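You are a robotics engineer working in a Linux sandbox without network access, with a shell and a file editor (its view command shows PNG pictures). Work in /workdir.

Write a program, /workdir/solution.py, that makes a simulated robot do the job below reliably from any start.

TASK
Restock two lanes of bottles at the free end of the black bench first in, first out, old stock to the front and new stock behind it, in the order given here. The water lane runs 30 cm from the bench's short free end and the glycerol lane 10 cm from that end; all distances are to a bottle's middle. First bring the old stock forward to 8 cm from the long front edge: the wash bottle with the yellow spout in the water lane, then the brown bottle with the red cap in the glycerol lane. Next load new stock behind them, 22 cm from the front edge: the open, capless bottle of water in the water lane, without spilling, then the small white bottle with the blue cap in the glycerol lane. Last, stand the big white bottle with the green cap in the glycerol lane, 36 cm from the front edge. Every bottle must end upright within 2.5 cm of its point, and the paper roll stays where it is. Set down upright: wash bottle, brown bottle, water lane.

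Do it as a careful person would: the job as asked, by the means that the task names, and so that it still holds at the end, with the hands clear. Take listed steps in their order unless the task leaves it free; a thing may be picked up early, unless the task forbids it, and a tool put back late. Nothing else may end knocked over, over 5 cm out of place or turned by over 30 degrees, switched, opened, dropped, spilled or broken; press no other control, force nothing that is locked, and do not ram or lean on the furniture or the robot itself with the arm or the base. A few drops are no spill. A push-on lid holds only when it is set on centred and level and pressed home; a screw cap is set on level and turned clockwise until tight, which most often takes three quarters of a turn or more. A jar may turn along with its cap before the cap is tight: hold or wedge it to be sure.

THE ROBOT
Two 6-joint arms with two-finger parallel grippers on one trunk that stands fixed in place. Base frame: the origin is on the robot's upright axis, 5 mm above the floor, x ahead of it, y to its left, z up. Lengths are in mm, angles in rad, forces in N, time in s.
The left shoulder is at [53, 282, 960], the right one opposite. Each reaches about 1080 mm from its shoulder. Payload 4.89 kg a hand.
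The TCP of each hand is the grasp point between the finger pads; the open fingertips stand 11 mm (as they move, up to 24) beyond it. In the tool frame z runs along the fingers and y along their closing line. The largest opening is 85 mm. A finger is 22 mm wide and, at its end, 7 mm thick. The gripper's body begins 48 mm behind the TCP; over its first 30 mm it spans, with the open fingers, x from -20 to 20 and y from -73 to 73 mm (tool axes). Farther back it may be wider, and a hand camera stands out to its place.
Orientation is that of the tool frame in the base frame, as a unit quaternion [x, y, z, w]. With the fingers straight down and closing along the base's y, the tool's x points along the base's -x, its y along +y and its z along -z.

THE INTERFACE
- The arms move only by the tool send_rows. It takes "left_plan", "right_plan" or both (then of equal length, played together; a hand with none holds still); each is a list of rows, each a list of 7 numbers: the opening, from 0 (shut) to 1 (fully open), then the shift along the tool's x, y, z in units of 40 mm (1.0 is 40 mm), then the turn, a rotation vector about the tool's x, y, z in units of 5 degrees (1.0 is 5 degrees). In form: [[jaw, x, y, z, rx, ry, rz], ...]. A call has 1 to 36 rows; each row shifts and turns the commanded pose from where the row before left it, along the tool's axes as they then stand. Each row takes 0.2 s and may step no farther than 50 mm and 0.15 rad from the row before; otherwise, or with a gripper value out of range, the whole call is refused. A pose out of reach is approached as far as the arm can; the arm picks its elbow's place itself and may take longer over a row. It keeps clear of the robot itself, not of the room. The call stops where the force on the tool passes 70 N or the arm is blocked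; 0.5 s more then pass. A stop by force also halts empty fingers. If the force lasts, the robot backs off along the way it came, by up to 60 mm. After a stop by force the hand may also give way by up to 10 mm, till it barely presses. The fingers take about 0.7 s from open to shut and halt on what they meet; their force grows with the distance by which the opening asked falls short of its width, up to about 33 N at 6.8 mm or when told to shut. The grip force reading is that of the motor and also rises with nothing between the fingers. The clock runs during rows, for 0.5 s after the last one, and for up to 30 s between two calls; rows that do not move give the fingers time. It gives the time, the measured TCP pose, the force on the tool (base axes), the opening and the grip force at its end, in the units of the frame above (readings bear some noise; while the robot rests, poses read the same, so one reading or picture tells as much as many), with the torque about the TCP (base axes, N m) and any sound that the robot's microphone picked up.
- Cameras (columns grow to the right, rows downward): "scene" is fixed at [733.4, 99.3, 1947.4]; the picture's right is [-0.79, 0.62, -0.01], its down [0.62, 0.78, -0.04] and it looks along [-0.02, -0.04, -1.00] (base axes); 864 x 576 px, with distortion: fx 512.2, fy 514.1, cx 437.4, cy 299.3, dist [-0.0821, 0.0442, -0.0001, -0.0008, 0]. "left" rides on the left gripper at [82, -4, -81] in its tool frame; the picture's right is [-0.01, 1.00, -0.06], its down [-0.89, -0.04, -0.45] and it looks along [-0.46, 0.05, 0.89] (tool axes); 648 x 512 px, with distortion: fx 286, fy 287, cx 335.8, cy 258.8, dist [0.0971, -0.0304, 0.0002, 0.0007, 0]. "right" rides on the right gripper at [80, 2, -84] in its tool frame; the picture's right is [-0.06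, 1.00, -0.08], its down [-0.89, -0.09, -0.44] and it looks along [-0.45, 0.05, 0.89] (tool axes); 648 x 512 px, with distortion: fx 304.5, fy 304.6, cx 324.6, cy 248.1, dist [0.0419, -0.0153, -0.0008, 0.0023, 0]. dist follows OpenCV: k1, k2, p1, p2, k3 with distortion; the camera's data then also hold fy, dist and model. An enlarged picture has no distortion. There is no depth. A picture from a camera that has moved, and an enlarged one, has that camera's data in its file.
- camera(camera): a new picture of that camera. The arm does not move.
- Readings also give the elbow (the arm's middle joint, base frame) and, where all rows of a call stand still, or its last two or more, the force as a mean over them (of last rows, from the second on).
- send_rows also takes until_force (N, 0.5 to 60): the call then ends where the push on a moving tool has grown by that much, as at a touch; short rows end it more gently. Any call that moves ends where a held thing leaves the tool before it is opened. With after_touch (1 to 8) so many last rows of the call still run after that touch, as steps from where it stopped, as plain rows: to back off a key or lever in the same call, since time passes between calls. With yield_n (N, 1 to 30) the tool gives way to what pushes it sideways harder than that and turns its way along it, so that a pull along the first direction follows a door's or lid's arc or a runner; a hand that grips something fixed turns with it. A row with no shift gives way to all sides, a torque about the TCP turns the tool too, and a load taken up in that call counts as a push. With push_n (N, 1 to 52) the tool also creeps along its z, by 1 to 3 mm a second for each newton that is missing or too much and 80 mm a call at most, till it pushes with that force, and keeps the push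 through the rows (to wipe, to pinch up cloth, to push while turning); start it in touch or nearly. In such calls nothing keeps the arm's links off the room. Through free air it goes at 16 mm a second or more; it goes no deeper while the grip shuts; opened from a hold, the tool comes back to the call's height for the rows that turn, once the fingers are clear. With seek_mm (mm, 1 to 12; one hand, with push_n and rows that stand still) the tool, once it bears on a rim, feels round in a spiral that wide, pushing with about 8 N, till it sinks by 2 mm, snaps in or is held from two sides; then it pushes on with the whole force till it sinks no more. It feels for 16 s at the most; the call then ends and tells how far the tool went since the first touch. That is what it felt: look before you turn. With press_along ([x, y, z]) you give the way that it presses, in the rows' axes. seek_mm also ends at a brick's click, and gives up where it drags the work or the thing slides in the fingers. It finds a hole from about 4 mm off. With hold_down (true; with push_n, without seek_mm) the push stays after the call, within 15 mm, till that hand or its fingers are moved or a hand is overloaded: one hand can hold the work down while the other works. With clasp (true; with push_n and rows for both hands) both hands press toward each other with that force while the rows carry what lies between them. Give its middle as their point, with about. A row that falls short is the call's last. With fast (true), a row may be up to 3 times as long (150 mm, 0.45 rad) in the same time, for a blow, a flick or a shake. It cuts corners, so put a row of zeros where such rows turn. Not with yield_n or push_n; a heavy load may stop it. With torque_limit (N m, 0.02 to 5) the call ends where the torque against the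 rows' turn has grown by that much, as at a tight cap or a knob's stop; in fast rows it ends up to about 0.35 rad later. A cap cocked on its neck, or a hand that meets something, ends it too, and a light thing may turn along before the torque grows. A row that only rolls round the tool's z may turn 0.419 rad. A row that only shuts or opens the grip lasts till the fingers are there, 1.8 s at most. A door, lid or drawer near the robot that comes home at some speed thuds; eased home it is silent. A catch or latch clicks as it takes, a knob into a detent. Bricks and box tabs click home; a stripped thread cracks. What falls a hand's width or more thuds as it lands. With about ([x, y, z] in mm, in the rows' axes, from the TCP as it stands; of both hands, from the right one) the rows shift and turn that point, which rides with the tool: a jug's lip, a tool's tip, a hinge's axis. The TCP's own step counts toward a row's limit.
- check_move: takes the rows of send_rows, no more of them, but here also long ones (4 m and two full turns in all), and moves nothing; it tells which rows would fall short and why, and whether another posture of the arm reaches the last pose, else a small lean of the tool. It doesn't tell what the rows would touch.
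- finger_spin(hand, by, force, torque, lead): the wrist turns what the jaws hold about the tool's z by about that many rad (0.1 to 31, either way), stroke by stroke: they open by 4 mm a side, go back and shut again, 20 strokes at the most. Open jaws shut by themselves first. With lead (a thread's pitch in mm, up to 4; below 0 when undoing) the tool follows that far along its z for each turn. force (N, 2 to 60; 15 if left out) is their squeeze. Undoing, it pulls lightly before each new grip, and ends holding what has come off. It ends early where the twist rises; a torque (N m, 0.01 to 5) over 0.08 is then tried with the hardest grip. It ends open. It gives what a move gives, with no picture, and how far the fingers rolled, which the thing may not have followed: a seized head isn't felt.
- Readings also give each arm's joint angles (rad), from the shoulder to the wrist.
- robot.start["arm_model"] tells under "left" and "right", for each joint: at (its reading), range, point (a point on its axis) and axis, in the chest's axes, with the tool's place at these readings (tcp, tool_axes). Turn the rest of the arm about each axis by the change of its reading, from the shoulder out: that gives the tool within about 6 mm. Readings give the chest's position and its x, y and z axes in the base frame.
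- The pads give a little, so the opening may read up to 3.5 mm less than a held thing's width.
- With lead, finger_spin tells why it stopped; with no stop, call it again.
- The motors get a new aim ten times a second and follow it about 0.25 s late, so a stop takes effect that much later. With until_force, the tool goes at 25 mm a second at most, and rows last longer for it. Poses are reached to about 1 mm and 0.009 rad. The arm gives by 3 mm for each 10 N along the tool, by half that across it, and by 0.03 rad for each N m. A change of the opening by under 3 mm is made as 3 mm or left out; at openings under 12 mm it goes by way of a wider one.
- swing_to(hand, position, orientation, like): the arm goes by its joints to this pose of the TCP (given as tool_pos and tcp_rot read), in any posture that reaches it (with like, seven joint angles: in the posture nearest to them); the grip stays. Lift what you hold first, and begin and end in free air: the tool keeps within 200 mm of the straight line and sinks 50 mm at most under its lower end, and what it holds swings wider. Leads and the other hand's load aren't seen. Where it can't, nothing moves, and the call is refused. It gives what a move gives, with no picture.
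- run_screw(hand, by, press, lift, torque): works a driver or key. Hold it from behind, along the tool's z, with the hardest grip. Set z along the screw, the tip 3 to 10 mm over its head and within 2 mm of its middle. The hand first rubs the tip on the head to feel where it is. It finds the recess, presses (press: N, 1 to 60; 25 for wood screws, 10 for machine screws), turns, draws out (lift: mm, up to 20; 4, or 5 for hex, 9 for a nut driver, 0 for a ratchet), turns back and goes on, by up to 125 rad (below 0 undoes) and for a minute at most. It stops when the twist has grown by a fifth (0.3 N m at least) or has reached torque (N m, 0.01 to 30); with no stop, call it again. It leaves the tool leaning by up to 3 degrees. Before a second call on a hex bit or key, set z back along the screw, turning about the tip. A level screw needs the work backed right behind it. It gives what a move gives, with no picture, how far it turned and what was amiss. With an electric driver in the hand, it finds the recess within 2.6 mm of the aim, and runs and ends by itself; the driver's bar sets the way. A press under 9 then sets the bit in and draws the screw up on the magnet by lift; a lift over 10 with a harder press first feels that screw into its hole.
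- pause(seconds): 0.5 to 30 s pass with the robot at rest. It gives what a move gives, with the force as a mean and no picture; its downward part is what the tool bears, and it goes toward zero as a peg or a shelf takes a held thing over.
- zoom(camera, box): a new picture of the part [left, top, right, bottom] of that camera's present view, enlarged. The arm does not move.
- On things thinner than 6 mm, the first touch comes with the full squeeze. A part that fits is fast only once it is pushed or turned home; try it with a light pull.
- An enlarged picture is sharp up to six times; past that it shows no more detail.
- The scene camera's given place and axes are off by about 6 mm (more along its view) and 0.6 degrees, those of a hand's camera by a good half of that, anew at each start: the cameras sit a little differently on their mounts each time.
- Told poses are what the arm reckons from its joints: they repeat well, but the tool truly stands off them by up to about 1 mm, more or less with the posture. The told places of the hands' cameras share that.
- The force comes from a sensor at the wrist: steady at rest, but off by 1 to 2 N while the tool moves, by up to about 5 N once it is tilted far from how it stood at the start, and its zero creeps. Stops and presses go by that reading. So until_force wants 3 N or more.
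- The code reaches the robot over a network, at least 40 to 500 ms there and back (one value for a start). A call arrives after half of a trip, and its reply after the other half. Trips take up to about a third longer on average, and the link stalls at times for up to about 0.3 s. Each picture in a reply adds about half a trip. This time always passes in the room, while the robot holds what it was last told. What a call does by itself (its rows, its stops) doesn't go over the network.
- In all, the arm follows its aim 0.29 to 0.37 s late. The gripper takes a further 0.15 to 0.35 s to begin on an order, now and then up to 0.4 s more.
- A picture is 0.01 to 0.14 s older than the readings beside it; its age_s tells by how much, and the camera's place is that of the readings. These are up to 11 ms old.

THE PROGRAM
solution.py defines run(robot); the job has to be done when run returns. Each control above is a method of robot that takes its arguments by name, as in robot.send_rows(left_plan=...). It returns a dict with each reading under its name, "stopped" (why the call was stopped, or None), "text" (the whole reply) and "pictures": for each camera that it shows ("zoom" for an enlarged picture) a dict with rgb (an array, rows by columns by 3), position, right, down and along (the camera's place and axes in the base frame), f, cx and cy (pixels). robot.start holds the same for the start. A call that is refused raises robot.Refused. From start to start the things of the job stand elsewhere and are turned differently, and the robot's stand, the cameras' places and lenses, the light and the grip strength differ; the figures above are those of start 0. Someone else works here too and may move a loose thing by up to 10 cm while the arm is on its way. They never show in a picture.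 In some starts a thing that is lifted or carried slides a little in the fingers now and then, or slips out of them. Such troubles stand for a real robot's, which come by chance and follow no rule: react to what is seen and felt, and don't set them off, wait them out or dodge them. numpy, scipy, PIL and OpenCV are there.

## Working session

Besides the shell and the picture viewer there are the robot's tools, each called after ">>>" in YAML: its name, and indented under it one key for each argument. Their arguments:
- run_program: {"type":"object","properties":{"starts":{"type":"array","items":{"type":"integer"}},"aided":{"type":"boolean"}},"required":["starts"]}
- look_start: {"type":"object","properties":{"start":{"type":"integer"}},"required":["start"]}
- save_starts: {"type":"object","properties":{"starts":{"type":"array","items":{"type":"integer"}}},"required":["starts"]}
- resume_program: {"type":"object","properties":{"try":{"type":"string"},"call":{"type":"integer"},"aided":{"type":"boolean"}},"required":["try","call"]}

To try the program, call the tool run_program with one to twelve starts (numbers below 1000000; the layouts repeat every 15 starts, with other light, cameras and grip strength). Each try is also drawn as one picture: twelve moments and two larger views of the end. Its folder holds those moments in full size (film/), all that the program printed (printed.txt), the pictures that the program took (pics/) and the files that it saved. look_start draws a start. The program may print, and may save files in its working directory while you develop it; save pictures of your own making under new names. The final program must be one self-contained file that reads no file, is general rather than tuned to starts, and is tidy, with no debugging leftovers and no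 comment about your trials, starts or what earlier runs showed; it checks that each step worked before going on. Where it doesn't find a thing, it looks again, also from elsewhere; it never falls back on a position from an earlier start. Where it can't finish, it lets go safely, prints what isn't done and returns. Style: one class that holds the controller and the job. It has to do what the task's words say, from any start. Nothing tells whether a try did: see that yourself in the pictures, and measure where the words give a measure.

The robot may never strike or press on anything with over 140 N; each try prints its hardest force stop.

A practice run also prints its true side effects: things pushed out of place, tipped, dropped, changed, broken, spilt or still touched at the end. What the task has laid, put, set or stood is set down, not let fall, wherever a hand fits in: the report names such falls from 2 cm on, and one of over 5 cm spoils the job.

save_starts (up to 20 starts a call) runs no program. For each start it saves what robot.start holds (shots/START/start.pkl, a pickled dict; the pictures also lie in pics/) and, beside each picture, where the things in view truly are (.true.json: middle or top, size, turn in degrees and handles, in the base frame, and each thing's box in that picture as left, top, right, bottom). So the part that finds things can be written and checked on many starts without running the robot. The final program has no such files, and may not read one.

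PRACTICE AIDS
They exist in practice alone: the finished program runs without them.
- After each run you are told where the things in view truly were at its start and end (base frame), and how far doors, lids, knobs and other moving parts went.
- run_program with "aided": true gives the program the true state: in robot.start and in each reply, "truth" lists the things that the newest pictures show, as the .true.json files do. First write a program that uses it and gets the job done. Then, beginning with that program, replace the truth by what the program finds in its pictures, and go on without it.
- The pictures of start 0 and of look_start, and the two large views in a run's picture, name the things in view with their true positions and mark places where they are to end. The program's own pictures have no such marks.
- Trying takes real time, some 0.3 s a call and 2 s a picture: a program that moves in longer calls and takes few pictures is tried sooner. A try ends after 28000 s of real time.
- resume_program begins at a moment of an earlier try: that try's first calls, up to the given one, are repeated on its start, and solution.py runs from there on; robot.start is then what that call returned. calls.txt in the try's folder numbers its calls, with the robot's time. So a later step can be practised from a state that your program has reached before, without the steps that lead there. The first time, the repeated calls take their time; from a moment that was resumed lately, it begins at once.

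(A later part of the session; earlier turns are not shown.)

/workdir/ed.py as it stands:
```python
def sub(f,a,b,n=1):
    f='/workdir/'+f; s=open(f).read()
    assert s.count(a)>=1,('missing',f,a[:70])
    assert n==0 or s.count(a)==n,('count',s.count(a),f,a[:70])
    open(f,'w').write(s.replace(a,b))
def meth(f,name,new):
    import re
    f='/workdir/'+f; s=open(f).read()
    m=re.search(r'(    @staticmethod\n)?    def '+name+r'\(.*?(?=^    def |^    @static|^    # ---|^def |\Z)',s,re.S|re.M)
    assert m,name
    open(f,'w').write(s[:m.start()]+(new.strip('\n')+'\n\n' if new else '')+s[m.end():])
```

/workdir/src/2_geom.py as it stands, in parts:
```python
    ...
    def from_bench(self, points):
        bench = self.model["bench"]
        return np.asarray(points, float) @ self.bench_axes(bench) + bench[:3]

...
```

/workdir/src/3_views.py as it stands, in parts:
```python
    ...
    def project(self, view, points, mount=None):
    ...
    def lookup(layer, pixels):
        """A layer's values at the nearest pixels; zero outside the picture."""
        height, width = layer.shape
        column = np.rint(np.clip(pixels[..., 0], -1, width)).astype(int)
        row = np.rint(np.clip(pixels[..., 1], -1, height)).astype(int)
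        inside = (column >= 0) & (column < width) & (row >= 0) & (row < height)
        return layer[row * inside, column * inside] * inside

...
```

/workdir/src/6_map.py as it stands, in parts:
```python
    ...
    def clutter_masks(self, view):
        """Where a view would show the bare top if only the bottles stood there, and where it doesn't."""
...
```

```bash
cd /workdir && cat src/6_map.py; cat dev.py off.py t1.py t2.py ed.py quiet.py; nproc; free -g
```

```text
    def spout_points(self, heading):
        """Points along the wash bottle's spout, from the middle of its foot."""
        out, up = np.array([(0, 12), (0, 28), (12, 42), (28, 41), (42, 31), (54, 19), (66, 9)]).T
        return np.stack([out * np.cos(heading), out * np.sin(heading), self.sizes["wash"][1] + up], -1)

    def find_spout(self, views):
        headings = np.radians(np.arange(0, 360, 3))
        points = np.array([self.spout_points(heading)[3:] for heading in headings]) + self.foot("wash")
        score = sum(self.lookup(cv2.GaussianBlur(self.cap_colour(view, "wash") * 1.0, (0, 0), 4).clip(0, 0.25)
                                * ~self.silhouettes(view, ["wash"], 4), self.project(view, points))
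                    for view in views)
        self.spout = headings[score.sum(1).argmax()]

    def clutter_masks(self, view):
        """Where a view would show the bare top if only the bottles stood there, and where it doesn't."""
        bottles = [name for name in KINDS if name in self.model]
        spout = cv2.dilate(self.cap_colour(view, "wash").astype(np.uint8), np.ones((9, 9))) > 0
        near = np.zeros(spout.shape, np.uint8)
        if "wash" in self.model:
            line = self.project(view, self.spout_points(self.spout) + self.foot("wash"))
            cv2.polylines(near, [np.clip(line, -5000, 5000).astype(np.int32)], False, 1, 45)
        clear = view["top"] & ~self.silhouettes(view, bottles, 5) & ~(spout & (near > 0))
        if clear.sum() < 2000:
            return clear & False, clear & False
        shade = np.log(cv2.GaussianBlur(view["colour"], (0, 0), 0.7) + 12)
        slope = np.hypot(*(cv2.Sobel(shade, -1, *way, scale=1 / 8) for way in ((1, 0), (0, 1)))).mean(-1)
        grey = shade.mean(-1)
        tint = np.ptp(cv2.GaussianBlur(shade, (0, 0), 1.5), axis=-1)
        limit = max(0.028, 4.0 * np.median(slope[clear]))
        marked = (slope > limit) & (slope > 0.6 * cv2.dilate(slope, np.ones((5, 5))))
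        marked |= (tint > 0.2) | (grey > np.percentile(grey[clear], 35) + 0.8)
        disc = cv2.getStructuringElement(cv2.MORPH_ELLIPSE, (25, 25))
        marked = cv2.morphologyEx((marked & clear).astype(np.uint8), cv2.MORPH_CLOSE, disc) > 0
        return clear, marked & clear

    def map_clutter(self, views):
        """The height of whatever else stands on the bench: space that the views don't see through."""
        levels = np.arange(2 * CELL, CLUTTER_HEIGHT, CELL)
        grid = np.meshgrid(*(CELL * np.arange(count) for count in MAP_SHAPE), levels, indexing="ij")
        points = self.from_bench(np.stack(grid, -1))
        seen, blocked, sight = 0, 0, 0
        self.dbg = []
        for view in views:
            clear, marked = self.clutter_masks(view)
            self.dbg.append((clear, marked))
            state = self.lookup(clear.astype(np.uint8) + marked, self.project(view, points))
            rays = points - view["position"]
            seen, blocked = seen + (state > 0), blocked + (state > 1)
            sight = sight + rays * ((state > 1) / np.linalg.norm(rays, axis=-1))[..., None]
        spread = np.sqrt(np.maximum(1 - (sight ** 2).sum(-1) / np.maximum(blocked, 1) ** 2, 0))
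        solid = (blocked >= 0.7 * seen) & (blocked >= 4) & (spread > 0.25)
        labels, _ = ndimage.label(solid, np.ones((3, 3, 3)))
        solid &= np.bincount(labels.ravel())[labels] >= 12
        unsure = blocked >= 0.6 * seen
        for level in range(len(levels)):
            solid[..., level] |= unsure[..., level] & (solid[..., level - 1] if level else seen[..., 0] < 3)
        self.heights = (solid * (levels + CELL / 2)).max(-1)

import json,pickle,numpy as np,cv2
def load(i): return pickle.load(open(f'/workdir/shots/{i}/start.pkl','rb'))
def things(i):
    th={}
    for c in ['scene','left','right']:
        for t in json.load(open(f'/workdir/shots/{i}/pics/000_{c}.true.json'))['things']:
            th[tuple(t.get('centre',t.get('top')))]=t
    return list(th.values())
def kind(t):
    if t['name']=='wash bottle': return 'wash'
    if t['name']=='water bottle': return 'water'
    if t['name']=='glycerol bottle': return {150:'small',190:'brown',240:'big'}[int(round(t['size'][2]/10)*10)]
    return t['name']
def project(p,X):
    X=np.asarray(X,float); R=np.array([p['right'],p['down'],p['along']])
    c=(X-p['position'])@R.T
    x=c[...,0]/c[...,2]; y=c[...,1]/c[...,2]
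    k1,k2,p1,p2,k3=p.get('dist',np.zeros(5))
    r=x*x+y*y; g=1+k1*r+k2*r*r+k3*r**3
    xd=x*g+2*p1*x*y+p2*(r+2*x*x); yd=y*g+p1*(r+2*y*y)+2*p2*x*y
    return np.stack([xd*p['f']+p['cx'],yd*p.get('fy',p['f'])+p['cy']],-1)
def ray(p,uv):
    K=np.array([[p['f'],0,p['cx']],[0,p.get('fy',p['f']),p['cy']],[0,0,1]])
    n=cv2.undistortPoints(np.array(uv,float).reshape(-1,1,2),K,np.array(p.get('dist',np.zeros(5)),float)).reshape(-1,2)
    d=n[:,:1]*np.array(p['right'])+n[:,1:]*np.array(p['down'])+np.array(p['along'])
    return d/np.linalg.norm(d,axis=1,keepdims=True)
GOALS={0:((476,43),(696,-131),875),9:((472,-80),(680,-267),881)}
def bench(i):
    """origin, rows u,v,z"""
    for t in things(i%15):
        if 'top' in t and i%15 not in GOALS:
            a=np.radians(t['yaw']+180); u=np.array([np.cos(a),np.sin(a),0]); v=np.array([u[1],-u[0],0])
            return np.array(t['top'])-725*u-340*v,np.array([u,v,[0,0,1]])
    if i%15 in GOALS:
        a,b,z=GOALS[i%15]; v=np.array([b[0]-a[0],b[1]-a[1],0.]); v/=np.linalg.norm(v); u=np.array([-v[1],v[0],0])
        return np.array([*a,z])-100*u-80*v,np.array([u,v,[0,0,1]])
def tri(obs):
    A=np.zeros((3,3));b=np.zeros(3);L=[]
    for i,uv in obs:
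        p=load(i)['pictures']['scene'];o,R=bench(i)
        d=R@ray(p,uv)[0];c=R@(p['position']-o);M=np.eye(3)-np.outer(d,d);A+=M;b+=M@c;L.append((M,c))
    x=np.linalg.solve(A,b);return x.round(),[round(np.linalg.norm(M@(x-c))) for M,c in L]
import glob
from PIL import Image,ImageDraw
EXTRA={0:(1071,370,875,-128),5:(1114,290,883,-131),11:(1089,68,880,-142)}
_b=bench
def bench(i):
    if i%15 in (5,11):
        x,y,z,a=EXTRA[i%15];a=np.radians(a+180); u=np.array([np.cos(a),np.sin(a),0]); v=np.array([u[1],-u[0],0])
        return np.array([x,y,z])-725*u-340*v,np.array([u,v,[0,0,1]])
    return _b(i)
def pic(f):
    p=json.load(open(f[:-4]+'.json')); p={k:(np.array(v,float) if isinstance(v,list) else v) for k,v in p.items()}
    p['rgb']=np.array(Image.open(f).convert('RGB')); p['camera']=f[:-4].split('_')[-1]; p['file']=f; return p
def pics(d,first=False): return [pic(f) for f in sorted(glob.glob(d+'/pics/*.png'),key=lambda f:int(f.split('/')[-1].split('_')[0])) if first or '/000_' not in f]
SURV={int(d.split('start')[1]):d for d in glob.glob('/workdir/runs/00[67]_*')}
def truth(i):
    T={}
    for t in things(i):
        if 'centre' in t:
            c=np.array(t['centre'][:2]);k=kind(t)
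            if k=='wash': a=np.radians(t['yaw']);c=c+(t['size'][0]-t['size'][1])/2*np.array([np.cos(a),np.sin(a)])
            T[k]=np.r_[c,t['foot_top_z'][0],t['size'][1],t['size'][2]]
    return T
import glob,re,time,sys
from dev import *
import types
M=types.ModuleType('sol')
exec(compile(''.join(open(f).read() for f in sorted(glob.glob('/workdir/src/*.py'))),'sol','exec'),M.__dict__)
np.set_printoptions(suppress=True,linewidth=200,precision=2)
from scipy.spatial.transform import Rotation as Rot
class Fake:
    class Refused(Exception): pass
    def __init__(s,i): s.start=load(i)
def make(i,verbose=False):
    r=M.Restocker(Fake(i)); r.sizes=getattr(r,'sizes',{}); r.note=print if verbose else (lambda *a:None); return r
def views_of(r,i,d):
    s=load(i);out=[];mount={}
    for h in M.SIDES:
        p=s['pictures'][h];A=Rot.from_quat(s[h+'_tcp_rot']).as_matrix().T
        mount[h]=(A@(p['position']-s[h+'_tool_pos']),np.array([p['right'],p['down'],p['along']])@A.T)
    for p in pics(d):
        r.pose={'left':np.array([380,450,1260,0,np.pi/2,0]),'right':np.array([380,-400,1260,0,np.pi/2,0])}
        h=p['camera']
        if h in mount:
            A=mount[h][1].T@np.array([p['right'],p['down'],p['along']]);z=A[2]
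            ps=np.r_[p['position']-mount[h][0]@A,np.arctan2(z[1],z[0]),np.arcsin(-z[2]),0];B=r.tool_axes(ps);ps[5]=np.arctan2(A[0]@B[1],A[0]@B[0]);r.pose[h]=ps
        out.append(r.make_view(h,p))
    return out
from off import *
for i in [int(a) for a in sys.argv[1:]] or sorted(SURV):
    r=make(i,len(sys.argv)>1);t=time.time()
    sc=r.find_bench([r.make_view(c,p) for c,p in load(i)['pictures'].items()]);z0=r.model['bench'][2];t1=time.time()
    V=views_of(r,i,SURV[i]);t2=time.time();r.fit_bench(V)
    ok=[r.find_bottle(V,k) for k in list(M.KINDS)[:4]];r.calibrate(V);t3=time.time();[r.find_bottle(V,k) for k in M.KINDS if k not in r.model];r.calibrate(V);T=truth(i);b=bench(i)
    print(i,f'{sc:.2f}',z0,'bench',(r.from_bench([100,80,0])-b[0]-np.array([100,80,0])@b[1]).round(1) if b else r.model['bench'][2]-T['big'][2],f"{r.support(V,'bench'):.2f}",'t',np.diff([t,t1,t2,t3,time.time()]).round(1),'L',r.model['left'][:3].round(1),'R',r.model['right'][:3].round(1))
    print('   ',' '.join(f"{k} {(r.model[k][:2]-T[k][:2]).round(1)}{(r.model[k][2:]-[T[k][3]/2,T[k][4],0,0,0]).round(1)} {r.support(V,k):.2f}" if k in r.model else k+' MISSING' for k in M.KINDS))
    pickle.dump((r.model,r.sizes),open(f'/tmp/model{i}.pkl','wb'))
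    if len(sys.argv)>1:
        ims=[]
        for v in V[0:16:3]:
            im=v['colour'].clip(0,255).astype(np.uint8);im[~v['open'],0]=120
            for k in ['bench',*M.KINDS]:
                m=r.match_edges(v,k,4) if k in r.model else None
                if m:
                    for p,f,s in zip(m['pixels'],m['found'],m['shift']): cv2.circle(im,tuple(np.rint(p).astype(int).tolist()),1,(0,255,0) if f and abs(s)<1.2 else (255,0,255),-1)
            ims.append(cv2.resize(im,(648,512)))
        Image.fromarray(np.vstack([np.hstack(ims[:3]),np.hstack(ims[3:])])).save('/tmp/m.png')
from off import *
ims=[]
L=[int(a) for a in sys.argv[1:]] or sorted(SURV)
def draw(r,i=None,Z=3):
    im=cv2.applyColorMap((r.heights.T/310*255).astype(np.uint8),cv2.COLORMAP_TURBO)[...,::-1].copy();im[r.heights.T==0]=0
    im=cv2.resize(im,None,fx=Z,fy=Z,interpolation=0);px=lambda p:tuple((r.to_bench(np.array(p))[:2]/M.CELL*Z+Z/2).astype(int).tolist())
    for k in M.KINDS:
        if k in r.model: cv2.circle(im,px(r.foot(k)),int(r.model[k][2]/M.CELL*Z),(255,255,255))
    cv2.line(im,px(r.foot('wash')),px(r.foot('wash')+r.spout_points(r.spout)[-1]),(255,255,0))
    for j in range(i%15,60,15):
        for t in things(j):
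            if 'centre' in t and kind(t) not in M.KINDS: cv2.circle(im,px(t['centre']),int(t['size'][1]/2/M.CELL*Z),(255,0,255));c=(r.to_bench(np.array(t['centre']))[:2]/M.CELL).astype(int);cv2.putText(im,f"{t['size'][2]:.0f}/{r.heights[c[0]-4:c[0]+5,c[1]-4:c[1]+5].max():.0f}",px(np.array(t['centre'])+[60,-20,0]),0,.4,(255,0,255))
    cv2.putText(im,str(i),(2,15),0,.5,(255,255,255));im[-1]=im[:,-1]=200
    return im
if __name__=='__main__':
  for i in L:
    r=make(i);r.model,r.sizes=pickle.load(open(f'/tmp/model{i}.pkl','rb'));V=views_of(r,i,SURV[i]);t=time.time()
    r.find_spout(V);r.map_clutter(V);w=[t for t in things(i) if kind(t)=='wash'][0]
    print(i,round((np.degrees(r.spout)-w['yaw'])%360-180),round(time.time()-t,1),end=' | ')
    ims.append(draw(r,i))
  if len(L)==1:
    for v,(c,m) in zip(V,r.dbg):
        im=(255*(v['colour'].clip(0,255)/255)**.6).astype(np.uint8);im[~c,2]=255;im[m,0]=255;ims.append(cv2.resize(im,ims[0].shape[1::-1],interpolation=cv2.INTER_AREA))
  ims=(ims+[ims[0]*0]*3)[:min(16,(len(ims)+3)//4*4)]
  Image.fromarray(np.vstack([np.hstack(ims[k:k+4]) for k in range(0,len(ims),4)])).save('/tmp/m.png')
def sub(f,a,b,n=1):
    f='/workdir/'+f; s=open(f).read()
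    assert s.count(a)>=1,('missing',f,a[:70])
    assert n==0 or s.count(a)==n,('count',s.count(a),f,a[:70])
    open(f,'w').write(s.replace(a,b))
def meth(f,name,new):
    import re
    f='/workdir/'+f; s=open(f).read()
    m=re.search(r'(    @staticmethod\n)?    def '+name+r'\(.*?(?=^    def |^    @static|^    # ---|^def |\Z)',s,re.S|re.M)
    assert m,name
    open(f,'w').write(s[:m.start()]+(new.strip('\n')+'\n\n' if new else '')+s[m.end():])
import builtins
def print(*a,**k):
    with open('log.txt','a') as f: builtins.print(*a,file=f)
2
               total        used        free      shared  buff/cache   available
Mem:               3           0           3           0           0           3
Swap:              0           0           0
```

```bash
cd /workdir && cat e2.py e3.py exp_base.py; time python3 t2.py
```

```text
def run(robot):
    x=X(robot); d=np.radians
    _,o,yaw=coarse_bench(robot.start['pictures'].values())
    Rb=np.array([[np.cos(yaw),np.sin(yaw),0],[np.sin(yaw),-np.cos(yaw),0],[0,0,1]])
    boxes=[((0,0,-900),(2000,800,310)),((270,385,545),(2000,900,2000)),((-2000,385,720),(300,900,2000)),((-2000,440,260),(-50,900,2000))]
    def clear(h,S):
        P,R,sl=body(h,S);Q=(P-o)@Rb.T
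        return np.minimum(sl,np.min([(boxdist(Q,*b)-R).min(-1) for b in boxes],0))
    cur={h:np.r_[x.pose(h)[0],0,np.pi/2,0] for h in SIDE}
    def go(h,S):
        a=cur[h];n=int(np.ceil(max(np.linalg.norm((S-a)[:3])/45,np.abs((S-a)[3:]).sum()/.14,1)))
        T=np.linspace(a,S,n+1);A=axes_of(T);print('clear',clear(h,T).min().round())
        rows=[[1.,*map(float,A[k]@(T[k+1,:3]-T[k,:3])/40),*map(float,Rot.from_matrix(A[k]@A[k+1].T).as_rotvec()/d(5))] for k in range(n)]
        for k in range(0,n,36): x.last=robot.send_rows(**{h+'_plan':rows[k:k+36]})
        x.rep(h,S[:3],A[-1].T);cur[h]=S
    for h in SIDE:
        S=cur[h].copy();S[2]=1240;go(h,S)
    park={'left':np.array([380,450,1260,0,np.pi/2,0]),'right':np.array([380,-400,1260,0,np.pi/2,0])}
    for h in SIDE: go(h,park[h])
    robot.camera(camera='scene')
    aim=o+np.array([330,330,0])@Rb; chosen=[]
    for roll,pitch,cnt in[(0,72,10),(1,45,6)]:
        C=[]
        for h in SIDE:
            for u in range(-50,700,50):
                for v in range(-50,550,50):
                    p=o+np.array([u,v,355])@Rb;r=p[:2]-[60,420*SIDE[h]];az=np.arctan2(r[1],r[0])
                    want=np.arctan2(*(aim+[150*np.cos(az),150*np.sin(az),0]-p)[1::-1])
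                    y=az+np.clip((want-az+np.pi)%(2*np.pi)-np.pi,-.7,.7)
                    for ro in([0] if not roll else [2.9,-2.9]): C.append((h,np.r_[p,y,d(pitch),ro]))
        ok=np.concatenate([clear(h,np.array([c[1] for c in C if c[0]==h])) for h in SIDE])>10
        C=[c for c,k in zip(C,ok) if k]
        cam=np.array([c[1][:3]+np.array([82,0,-82])@axes_of(c[1]) for c in C])
        sel=[int(np.argmin(np.linalg.norm(cam[:,:2]-aim[:2],axis=1)))]
        w=np.exp(-(np.linalg.norm(cam[:,:2]-aim[:2],axis=1)/(400 if roll else 700))**2)
        while len(sel)<cnt: sel.append(int(np.argmax(w*np.linalg.norm(cam[:,None]-cam[sel],axis=-1).min(1))))
        chosen+=[C[k] for k in sel]
    for h in SIDE:
        todo=[c[1] for c in chosen if c[0]==h]
        while todo:
            S=todo.pop(int(np.argmin([np.linalg.norm((t-cur[h])*[1,1,1,200,200,300]) for t in todo])))
            if clear(h,np.linspace(cur[h],S,20)).min()<-25: print('skip');continue
            go(h,S); robot.pause(seconds=.5); p=robot.camera(camera=h)['pictures'][h]; print('CAM',h,((p['position']-o)@Rb.T).round())
        go(h,park[h])
def run(robot):
    x=X(robot); d=np.radians
    T={kind(t):t for t in robot.start['truth'] if 'centre' in t}
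    z0=T['big']['foot_top_z'][0]
    B={k:np.array([*t['centre'][:2],t['foot_top_z'][1],t['size'][1]/2]) for k,t in T.items()}
    w=T['wash'];a=d(w['yaw']);B['wash'][:2]+=(w['size'][0]-w['size'][1])/2*np.array([np.cos(a),np.sin(a)]);B['wash'][2]=z0+w['size'][2]*.77
    cur={h:np.r_[x.pose(h)[0],0,np.pi/2,0] for h in SIDE}
    def go(h,S,step=45,**kw):
        a=cur[h];n=int(np.ceil(max(np.linalg.norm((S-a)[:3])/step,np.abs((S-a)[3:]).sum()/.13,1)))
        T=np.linspace(a,S,n+1);A=axes_of(T)
        rows=[[x.jaw[h],*map(float,A[k]@(T[k+1,:3]-T[k,:3])/40),*map(float,Rot.from_matrix(A[k]@A[k+1].T).as_rotvec()/d(5))] for k in range(n)]
        for k in range(0,n,36): x.last=robot.send_rows(**{h+'_plan':rows[k:k+36]},**kw)
        x.rep(h,S[:3],A[-1].T);cur[h]=S.copy()
        if x.last['stopped']: cur[h][:3]=x.pose(h)[0]
    def clear(h,S,k):
        P,R,sl=body(h,S);c=[sl]
        for n,b in B.items():
            if n!=k: c.append((np.maximum(np.linalg.norm(P[...,:2]-b[:2],axis=-1)-b[3],P[...,2]-b[2]-(50 if n=='wash' else 0))-R).min(-1))
        return np.min(c)
    park={'left':np.array([380,450,1260,0,np.pi/2,0]),'right':np.array([380,-400,1260,0,np.pi/2,0])}
    for h in SIDE: go(h,park[h])
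    Z=np.array([0,0,1.,0,0,0])
    for k,p in [('brown',30),('small',35),('water',30),('big',35),('wash',65)]:
        p=d(p);best=[]
        for h in SIDE:
            for yaw in d(np.arange(-80,80,5)):
                S=np.r_[B[k][:3],yaw,p,0];A=axes_of(S);S[:3]-=np.array([0,0,21])+22*A[2]+11*A[0]
                S2=S.copy();S2[:3]-=70*A[2]
                best.append((min(clear(h,np.array([S,S2]),k),clear(h,S2+100*Z,k)),h,S,S2))
        c,h,S,S2=max(best,key=lambda b:b[0]);print('====',k,c,h,S)
        if c<5: continue
        hi=S2.copy();hi[2]=1200
        go(h,hi);go(h,S2);robot.zoom(camera=h,box=[150,0,500,400]) ;go(h,S,15)
        x.grip(h,0,2);go(h,S+15*Z,5);x.last=robot.pause(seconds=1);x.rep(h);robot.camera(camera=h);r=robot.camera(camera='scene');print([t for t in r['truth'] if kind(t)==k])
        x.grip(h,0,2);x.grip(h,0,2)
        go(h,S-6*Z,3,until_force=8);print(x.last['text'][:200]);x.last=robot.pause(seconds=1);x.rep(h)
        x.grip(h,1,2);go(h,S2,15);go(h,hi);go(h,park[h])
    for S in [[450,-500,1260,d(-50),d(60),0],[300,-700,1200,d(-60),d(50),0],[600,-330,1300,d(-55),d(65),0]]:
        go('right',np.array(S));robot.camera(camera='right')
import pickle,time
class X:
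    def __init__(s,robot):
        s.r=robot; s.last=robot.start; s.jaw={'left':1.,'right':1.}; s.log=[]
    def pose(s,h): return np.array(s.last[h+'_tool_pos']),Rot.from_quat(s.last[h+'_tcp_rot']).as_matrix()
    def rows(s,h,p,R,step=40,turn=.12):
        p0,R0=s.pose(h); rv=Rot.from_matrix(R0.T@R).as_rotvec()
        n=int(max(1,np.ceil(np.linalg.norm(p-p0)/step),np.ceil(np.linalg.norm(rv)/turn)))
        out=[]
        for k in range(n):
            Rk=R0@Rot.from_rotvec(rv*k/n).as_matrix()
            out.append([s.jaw[h],*(Rk.T@(p-p0)/n/40),*(rv/n/np.radians(5))])
        return [[float(x) for x in r] for r in out]
    def go(s,h,p,R,step=40,**kw):
        p=np.array(p,float); rows=s.rows(h,p,R,step)
        for k in range(0,len(rows),36):
            s.last=s.r.send_rows(**{h+'_plan':rows[k:k+36]},**kw)
            if s.last['stopped']: break
        s.rep(h,p,R)
    def rep(s,h,p=None,R=None):
        p1,R1=s.pose(h); L=s.last
        e='' if p is None else f"err {(p1-p).round(1)} {np.linalg.norm(Rot.from_matrix(R1.T@R).as_rotvec()):.3f}"
        print(f"t{L['clock']}",h,p1,e,'F',L[h+'_wrist_force'],'T',L[h+'_torque'],'gap',L[h+'_finger_gap'],L[h+'_grasp_force'],'q',L[h+'_joint angles'],L['stopped'],list(L.get('pictures',{})))
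    def grip(s,h,j,n=1):
        s.jaw[h]=j; s.last=s.r.send_rows(**{h+'_plan':[[j,0,0,0,0,0,0]]*n}); s.rep(h)
def project(p,X):
    X=np.asarray(X,float); R=np.array([p['right'],p['down'],p['along']])
    c=(X-p['position'])@R.T
    x=c[...,0]/c[...,2]; y=c[...,1]/c[...,2]
    k1,k2,p1,p2,k3=p.get('dist',np.zeros(5))
    r=x*x+y*y; g=1+k1*r+k2*r*r+k3*r**3
    xd=x*g+2*p1*x*y+p2*(r+2*x*x); yd=y*g+p1*(r+2*y*y)+2*p2*x*y
    return np.stack([xd*p['f']+p['cx'],yd*p.get('fy',p['f'])+p['cy']],-1)
def kind(t):
    if t['name']=='wash bottle': return 'wash'
    if t['name']=='water bottle': return 'water'
    if t['name']=='glycerol bottle': return {150:'small',190:'brown',240:'big'}.get(int(round(t['size'][2]/10)*10),'glyc?')
    return t['name']
1 -1 2.4 | 3 -2 2.1 | 9 -5 2.1 | 13 1 2.1 | 17 -6 2.0 | 21 -1 2.1 | 23 -2 2.1 | 25 -5 2.1 | 26 -2 2.0 | 30 0 2.1 | 34 -10 2.0 | 37 -1 2.2 | 42 -3 2.1 | 50 -5 2.0 | 59 0 2.0 | 
real	0m44.630s
user	0m43.899s
sys	0m0.942s
```

View /tmp/m.png

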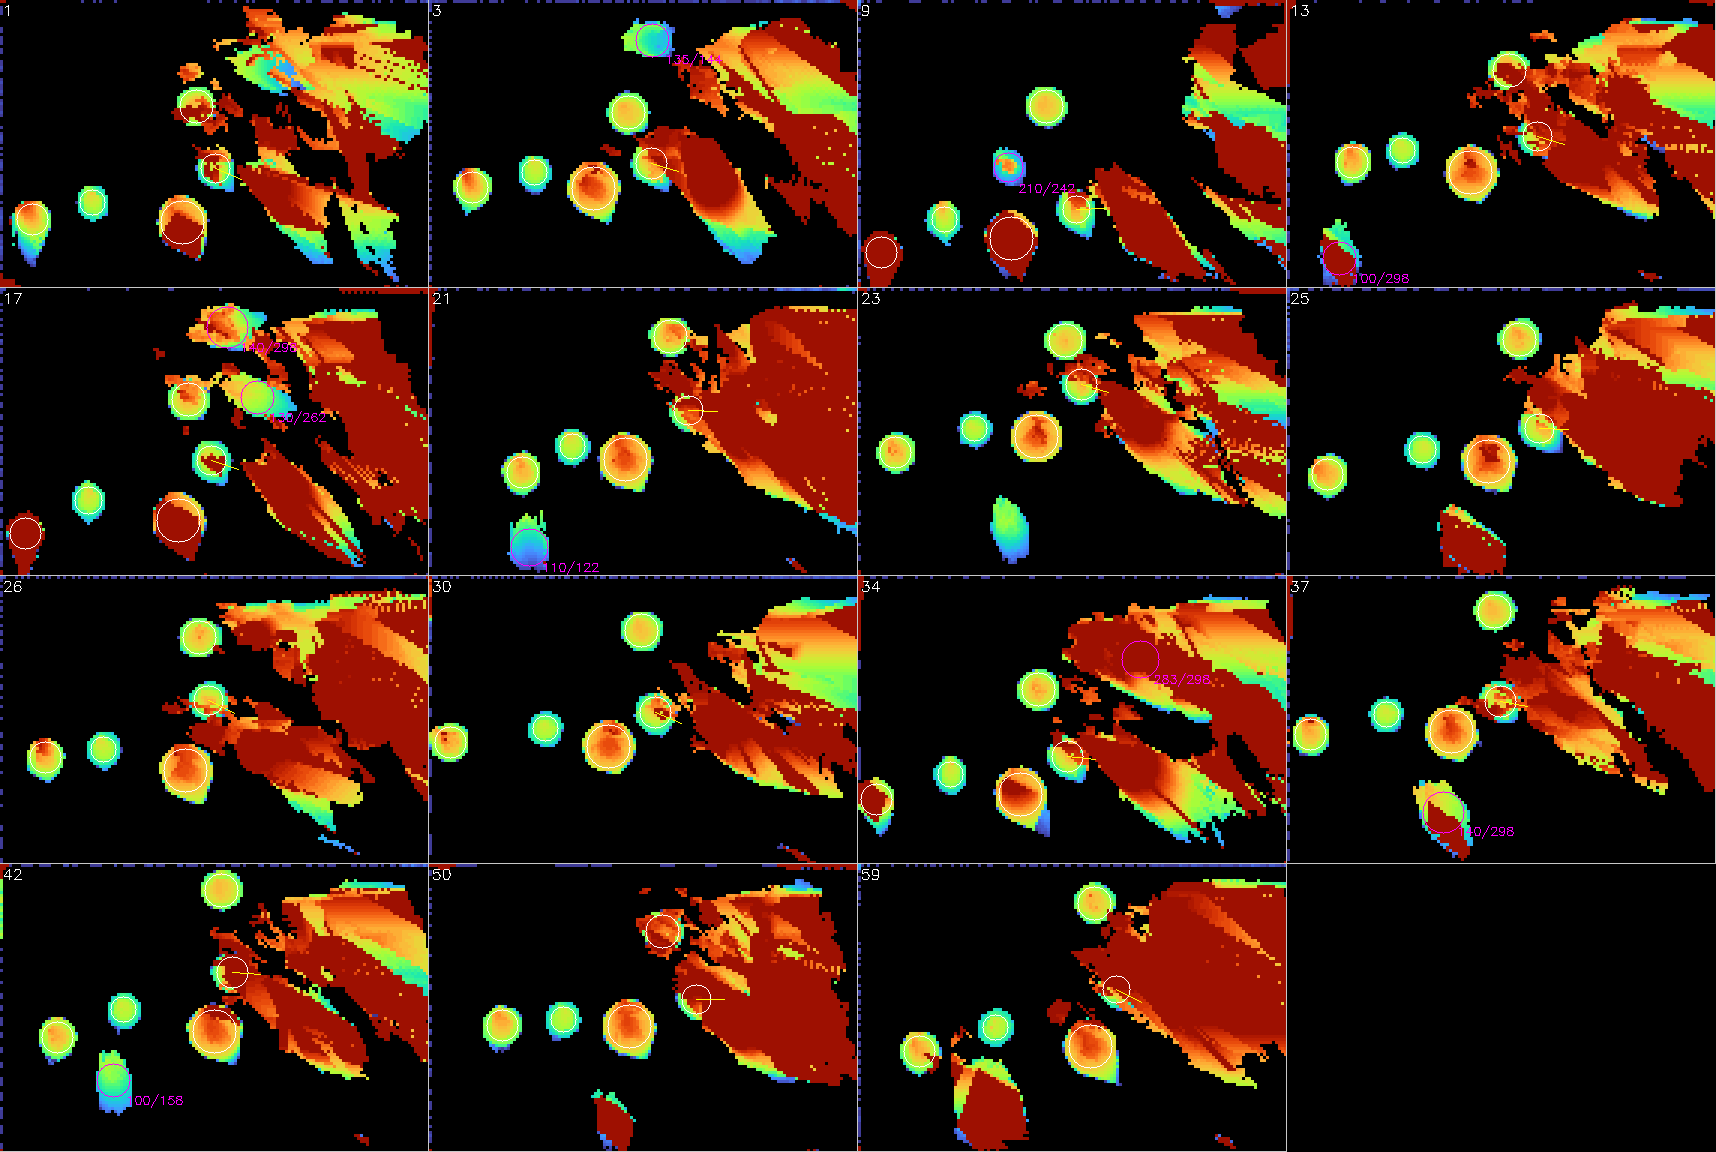

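```bash
cd /workdir && python3 - <<'E'
from ed import *
sub('src/6_map.py','''        solid = (blocked >= 0.7 * seen) & (blocked >= 4) & (spread > 0.25)
''','''        solid = (blocked >= 0.7 * seen) & (blocked >= 4) & (spread > 0.25) & (levels < 160)
''')
sub('src/6_map.py','''        for level in range(len(levels)):
            solid[..., level] |= unsure[..., level] & (solid[..., level - 1] if level else seen[..., 0] < 3)
''','''        for level in range(1, len(levels)):
            solid[..., level] |= unsure[..., level] & solid[..., max(level - 3, 0):level].any(-1)
''')
E
python3 t2.py
```

```text
1 -1 2.2 | 3 -2 2.0 | 9 -5 1.9 | 13 1 2.0 | 17 -6 2.0 | 21 -1 2.0 | 23 -2 1.9 | 25 -5 2.1 | 26 -2 2.1 | 30 0 2.3 | 34 -10 2.1 | 37 -1 2.3 | 42 -3 2.4 | 50 -5 2.4 | 59 0 2.3 | 
```

View /tmp/m.png

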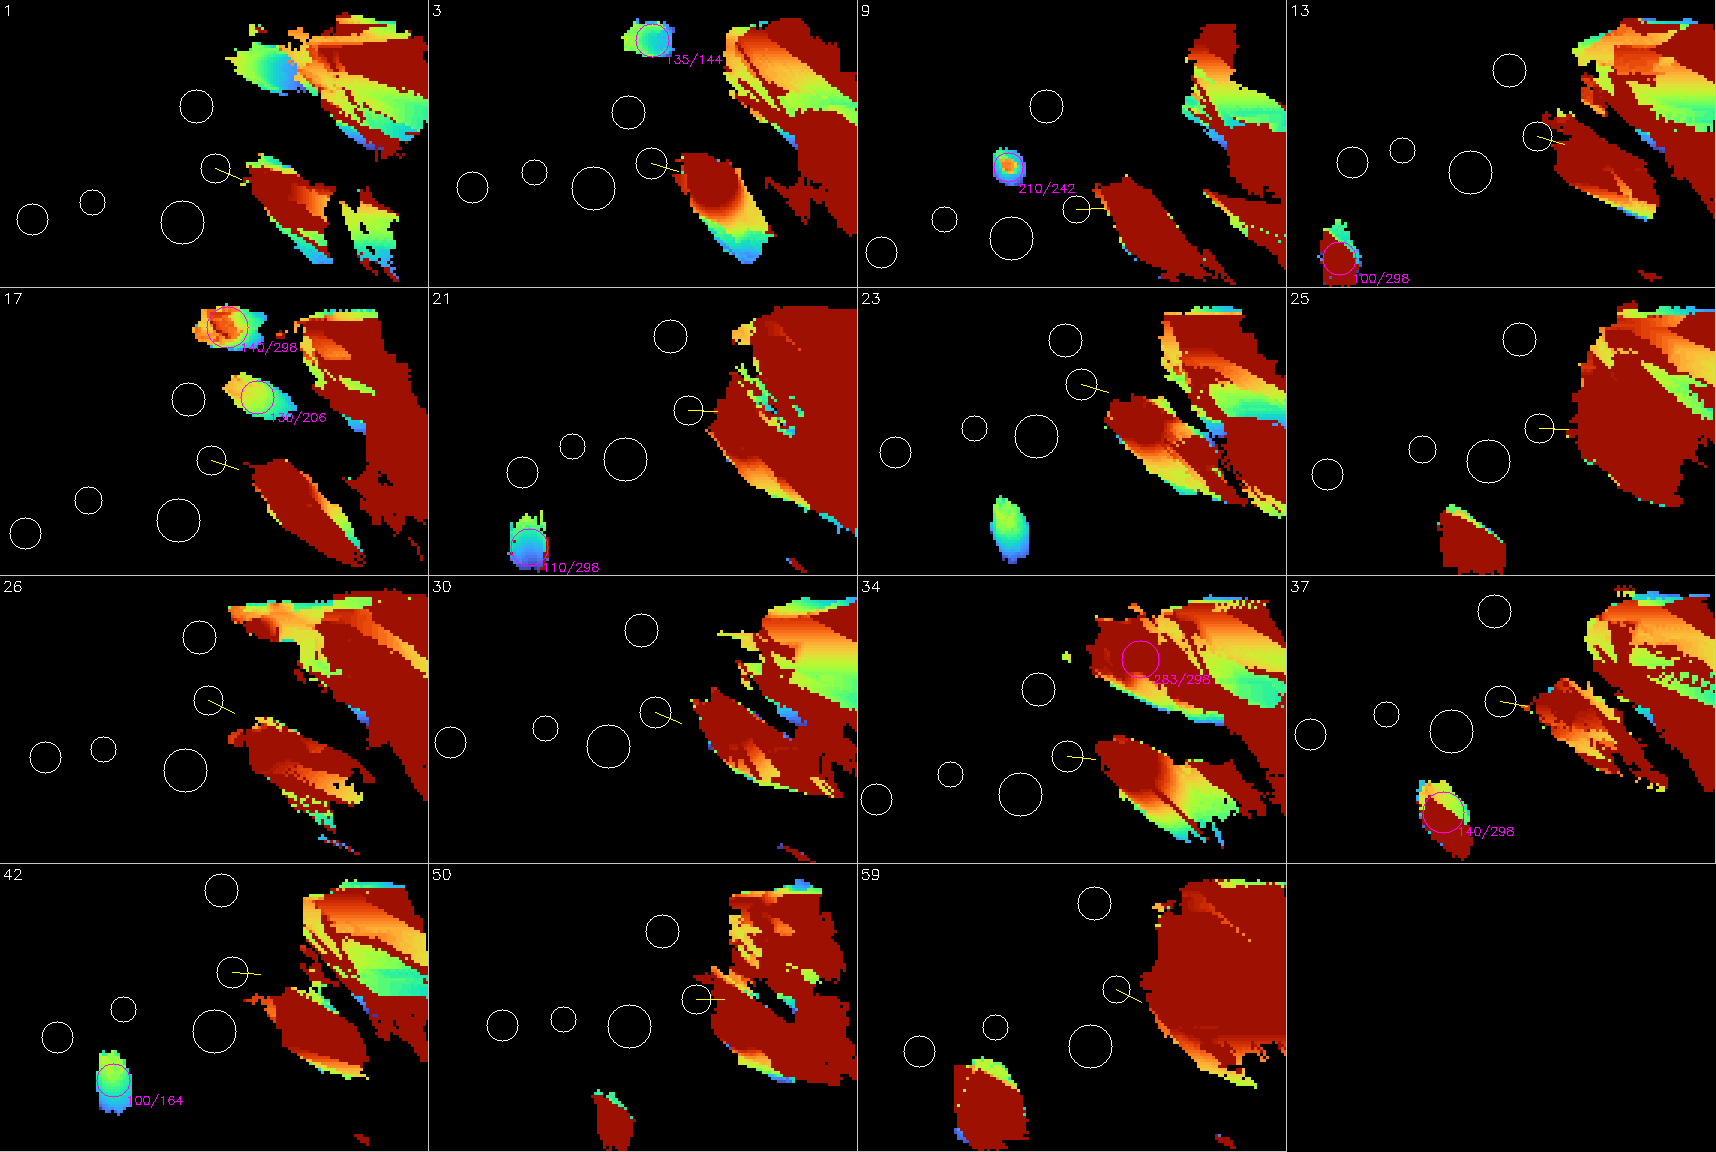

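```bash
cd /workdir && python3 - <<'E'
from ed import *
meth('src/6_map.py','map_clutter','''
    def map_clutter(self, views):
        """The height of whatever else stands on the bench: space that the views don't see through."""
        def grown_up(solid):
            labels, _ = ndimage.label(solid, np.ones((3, 3, 3)))
            solid = solid & (np.bincount(labels.ravel())[labels] >= 12)
            for level in range(1, len(levels)):
                solid[..., level] |= unsure[..., level] & solid[..., max(level - 3, 0):level].any(-1)
            return solid

        levels = np.arange(2 * CELL, CLUTTER_HEIGHT, CELL)
        grid = np.meshgrid(*(CELL * np.arange(count) for count in MAP_SHAPE), levels, indexing="ij")
        points = self.from_bench(np.stack(grid, -1))
        masks = [self.clutter_masks(view) for view in views]
        self.dbg = masks
        seen, blocked, sight = 0, 0, 0
        for view, (clear, marked) in zip(views, masks):
            state = self.lookup(clear.astype(np.uint8) + marked, self.project(view, points))
            rays = points - view["position"]
            seen, blocked = seen + (state > 0), blocked + (state > 1)
            sight = sight + rays * ((state > 1) / np.linalg.norm(rays, axis=-1))[..., None]
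        spread = np.sqrt(np.maximum(1 - (sight ** 2).sum(-1) / np.maximum(blocked, 1) ** 2, 0))
        likely = (blocked >= 0.7 * seen) & (blocked >= 4) & (spread > 0.25)
        unsure = blocked >= 0.6 * seen
        solid = grown_up(likely & (levels < 40))
        # Of a clear jar only the lid may show: it counts if what stands behind doesn't explain it.
        floating, unexplained = likely & (levels < 165) & ~solid, 0
        for view, (_, marked) in zip(views, masks):
            covered = np.zeros(marked.shape, np.uint8)
            pixels = self.project(view, points[solid]).clip(0, np.array(marked.shape[::-1]) - 1).astype(int)
            covered[pixels[:, 1], pixels[:, 0]] = 1
            fresh = marked & (cv2.dilate(covered, np.ones((19, 19))) == 0)
            unexplained = unexplained + 1 * self.lookup(fresh, self.project(view, points[floating]))
        solid[floating] = unexplained >= 3
        self.heights = (grown_up(solid) * (levels + CELL / 2)).max(-1)
''')
E
python3 t2.py
```

```text
1 -1 2.5 | 3 -2 2.2 | 9 -5 2.3 | 13 1 2.4 | 17 -6 2.4 | 21 -1 2.3 | 23 -2 2.1 | 25 -5 2.1 | 26 -2 2.2 | 30 0 2.3 | 34 -10 2.2 | 37 -1 2.1 | 42 -3 2.1 | 50 -5 2.1 | 59 0 2.3 | 
```

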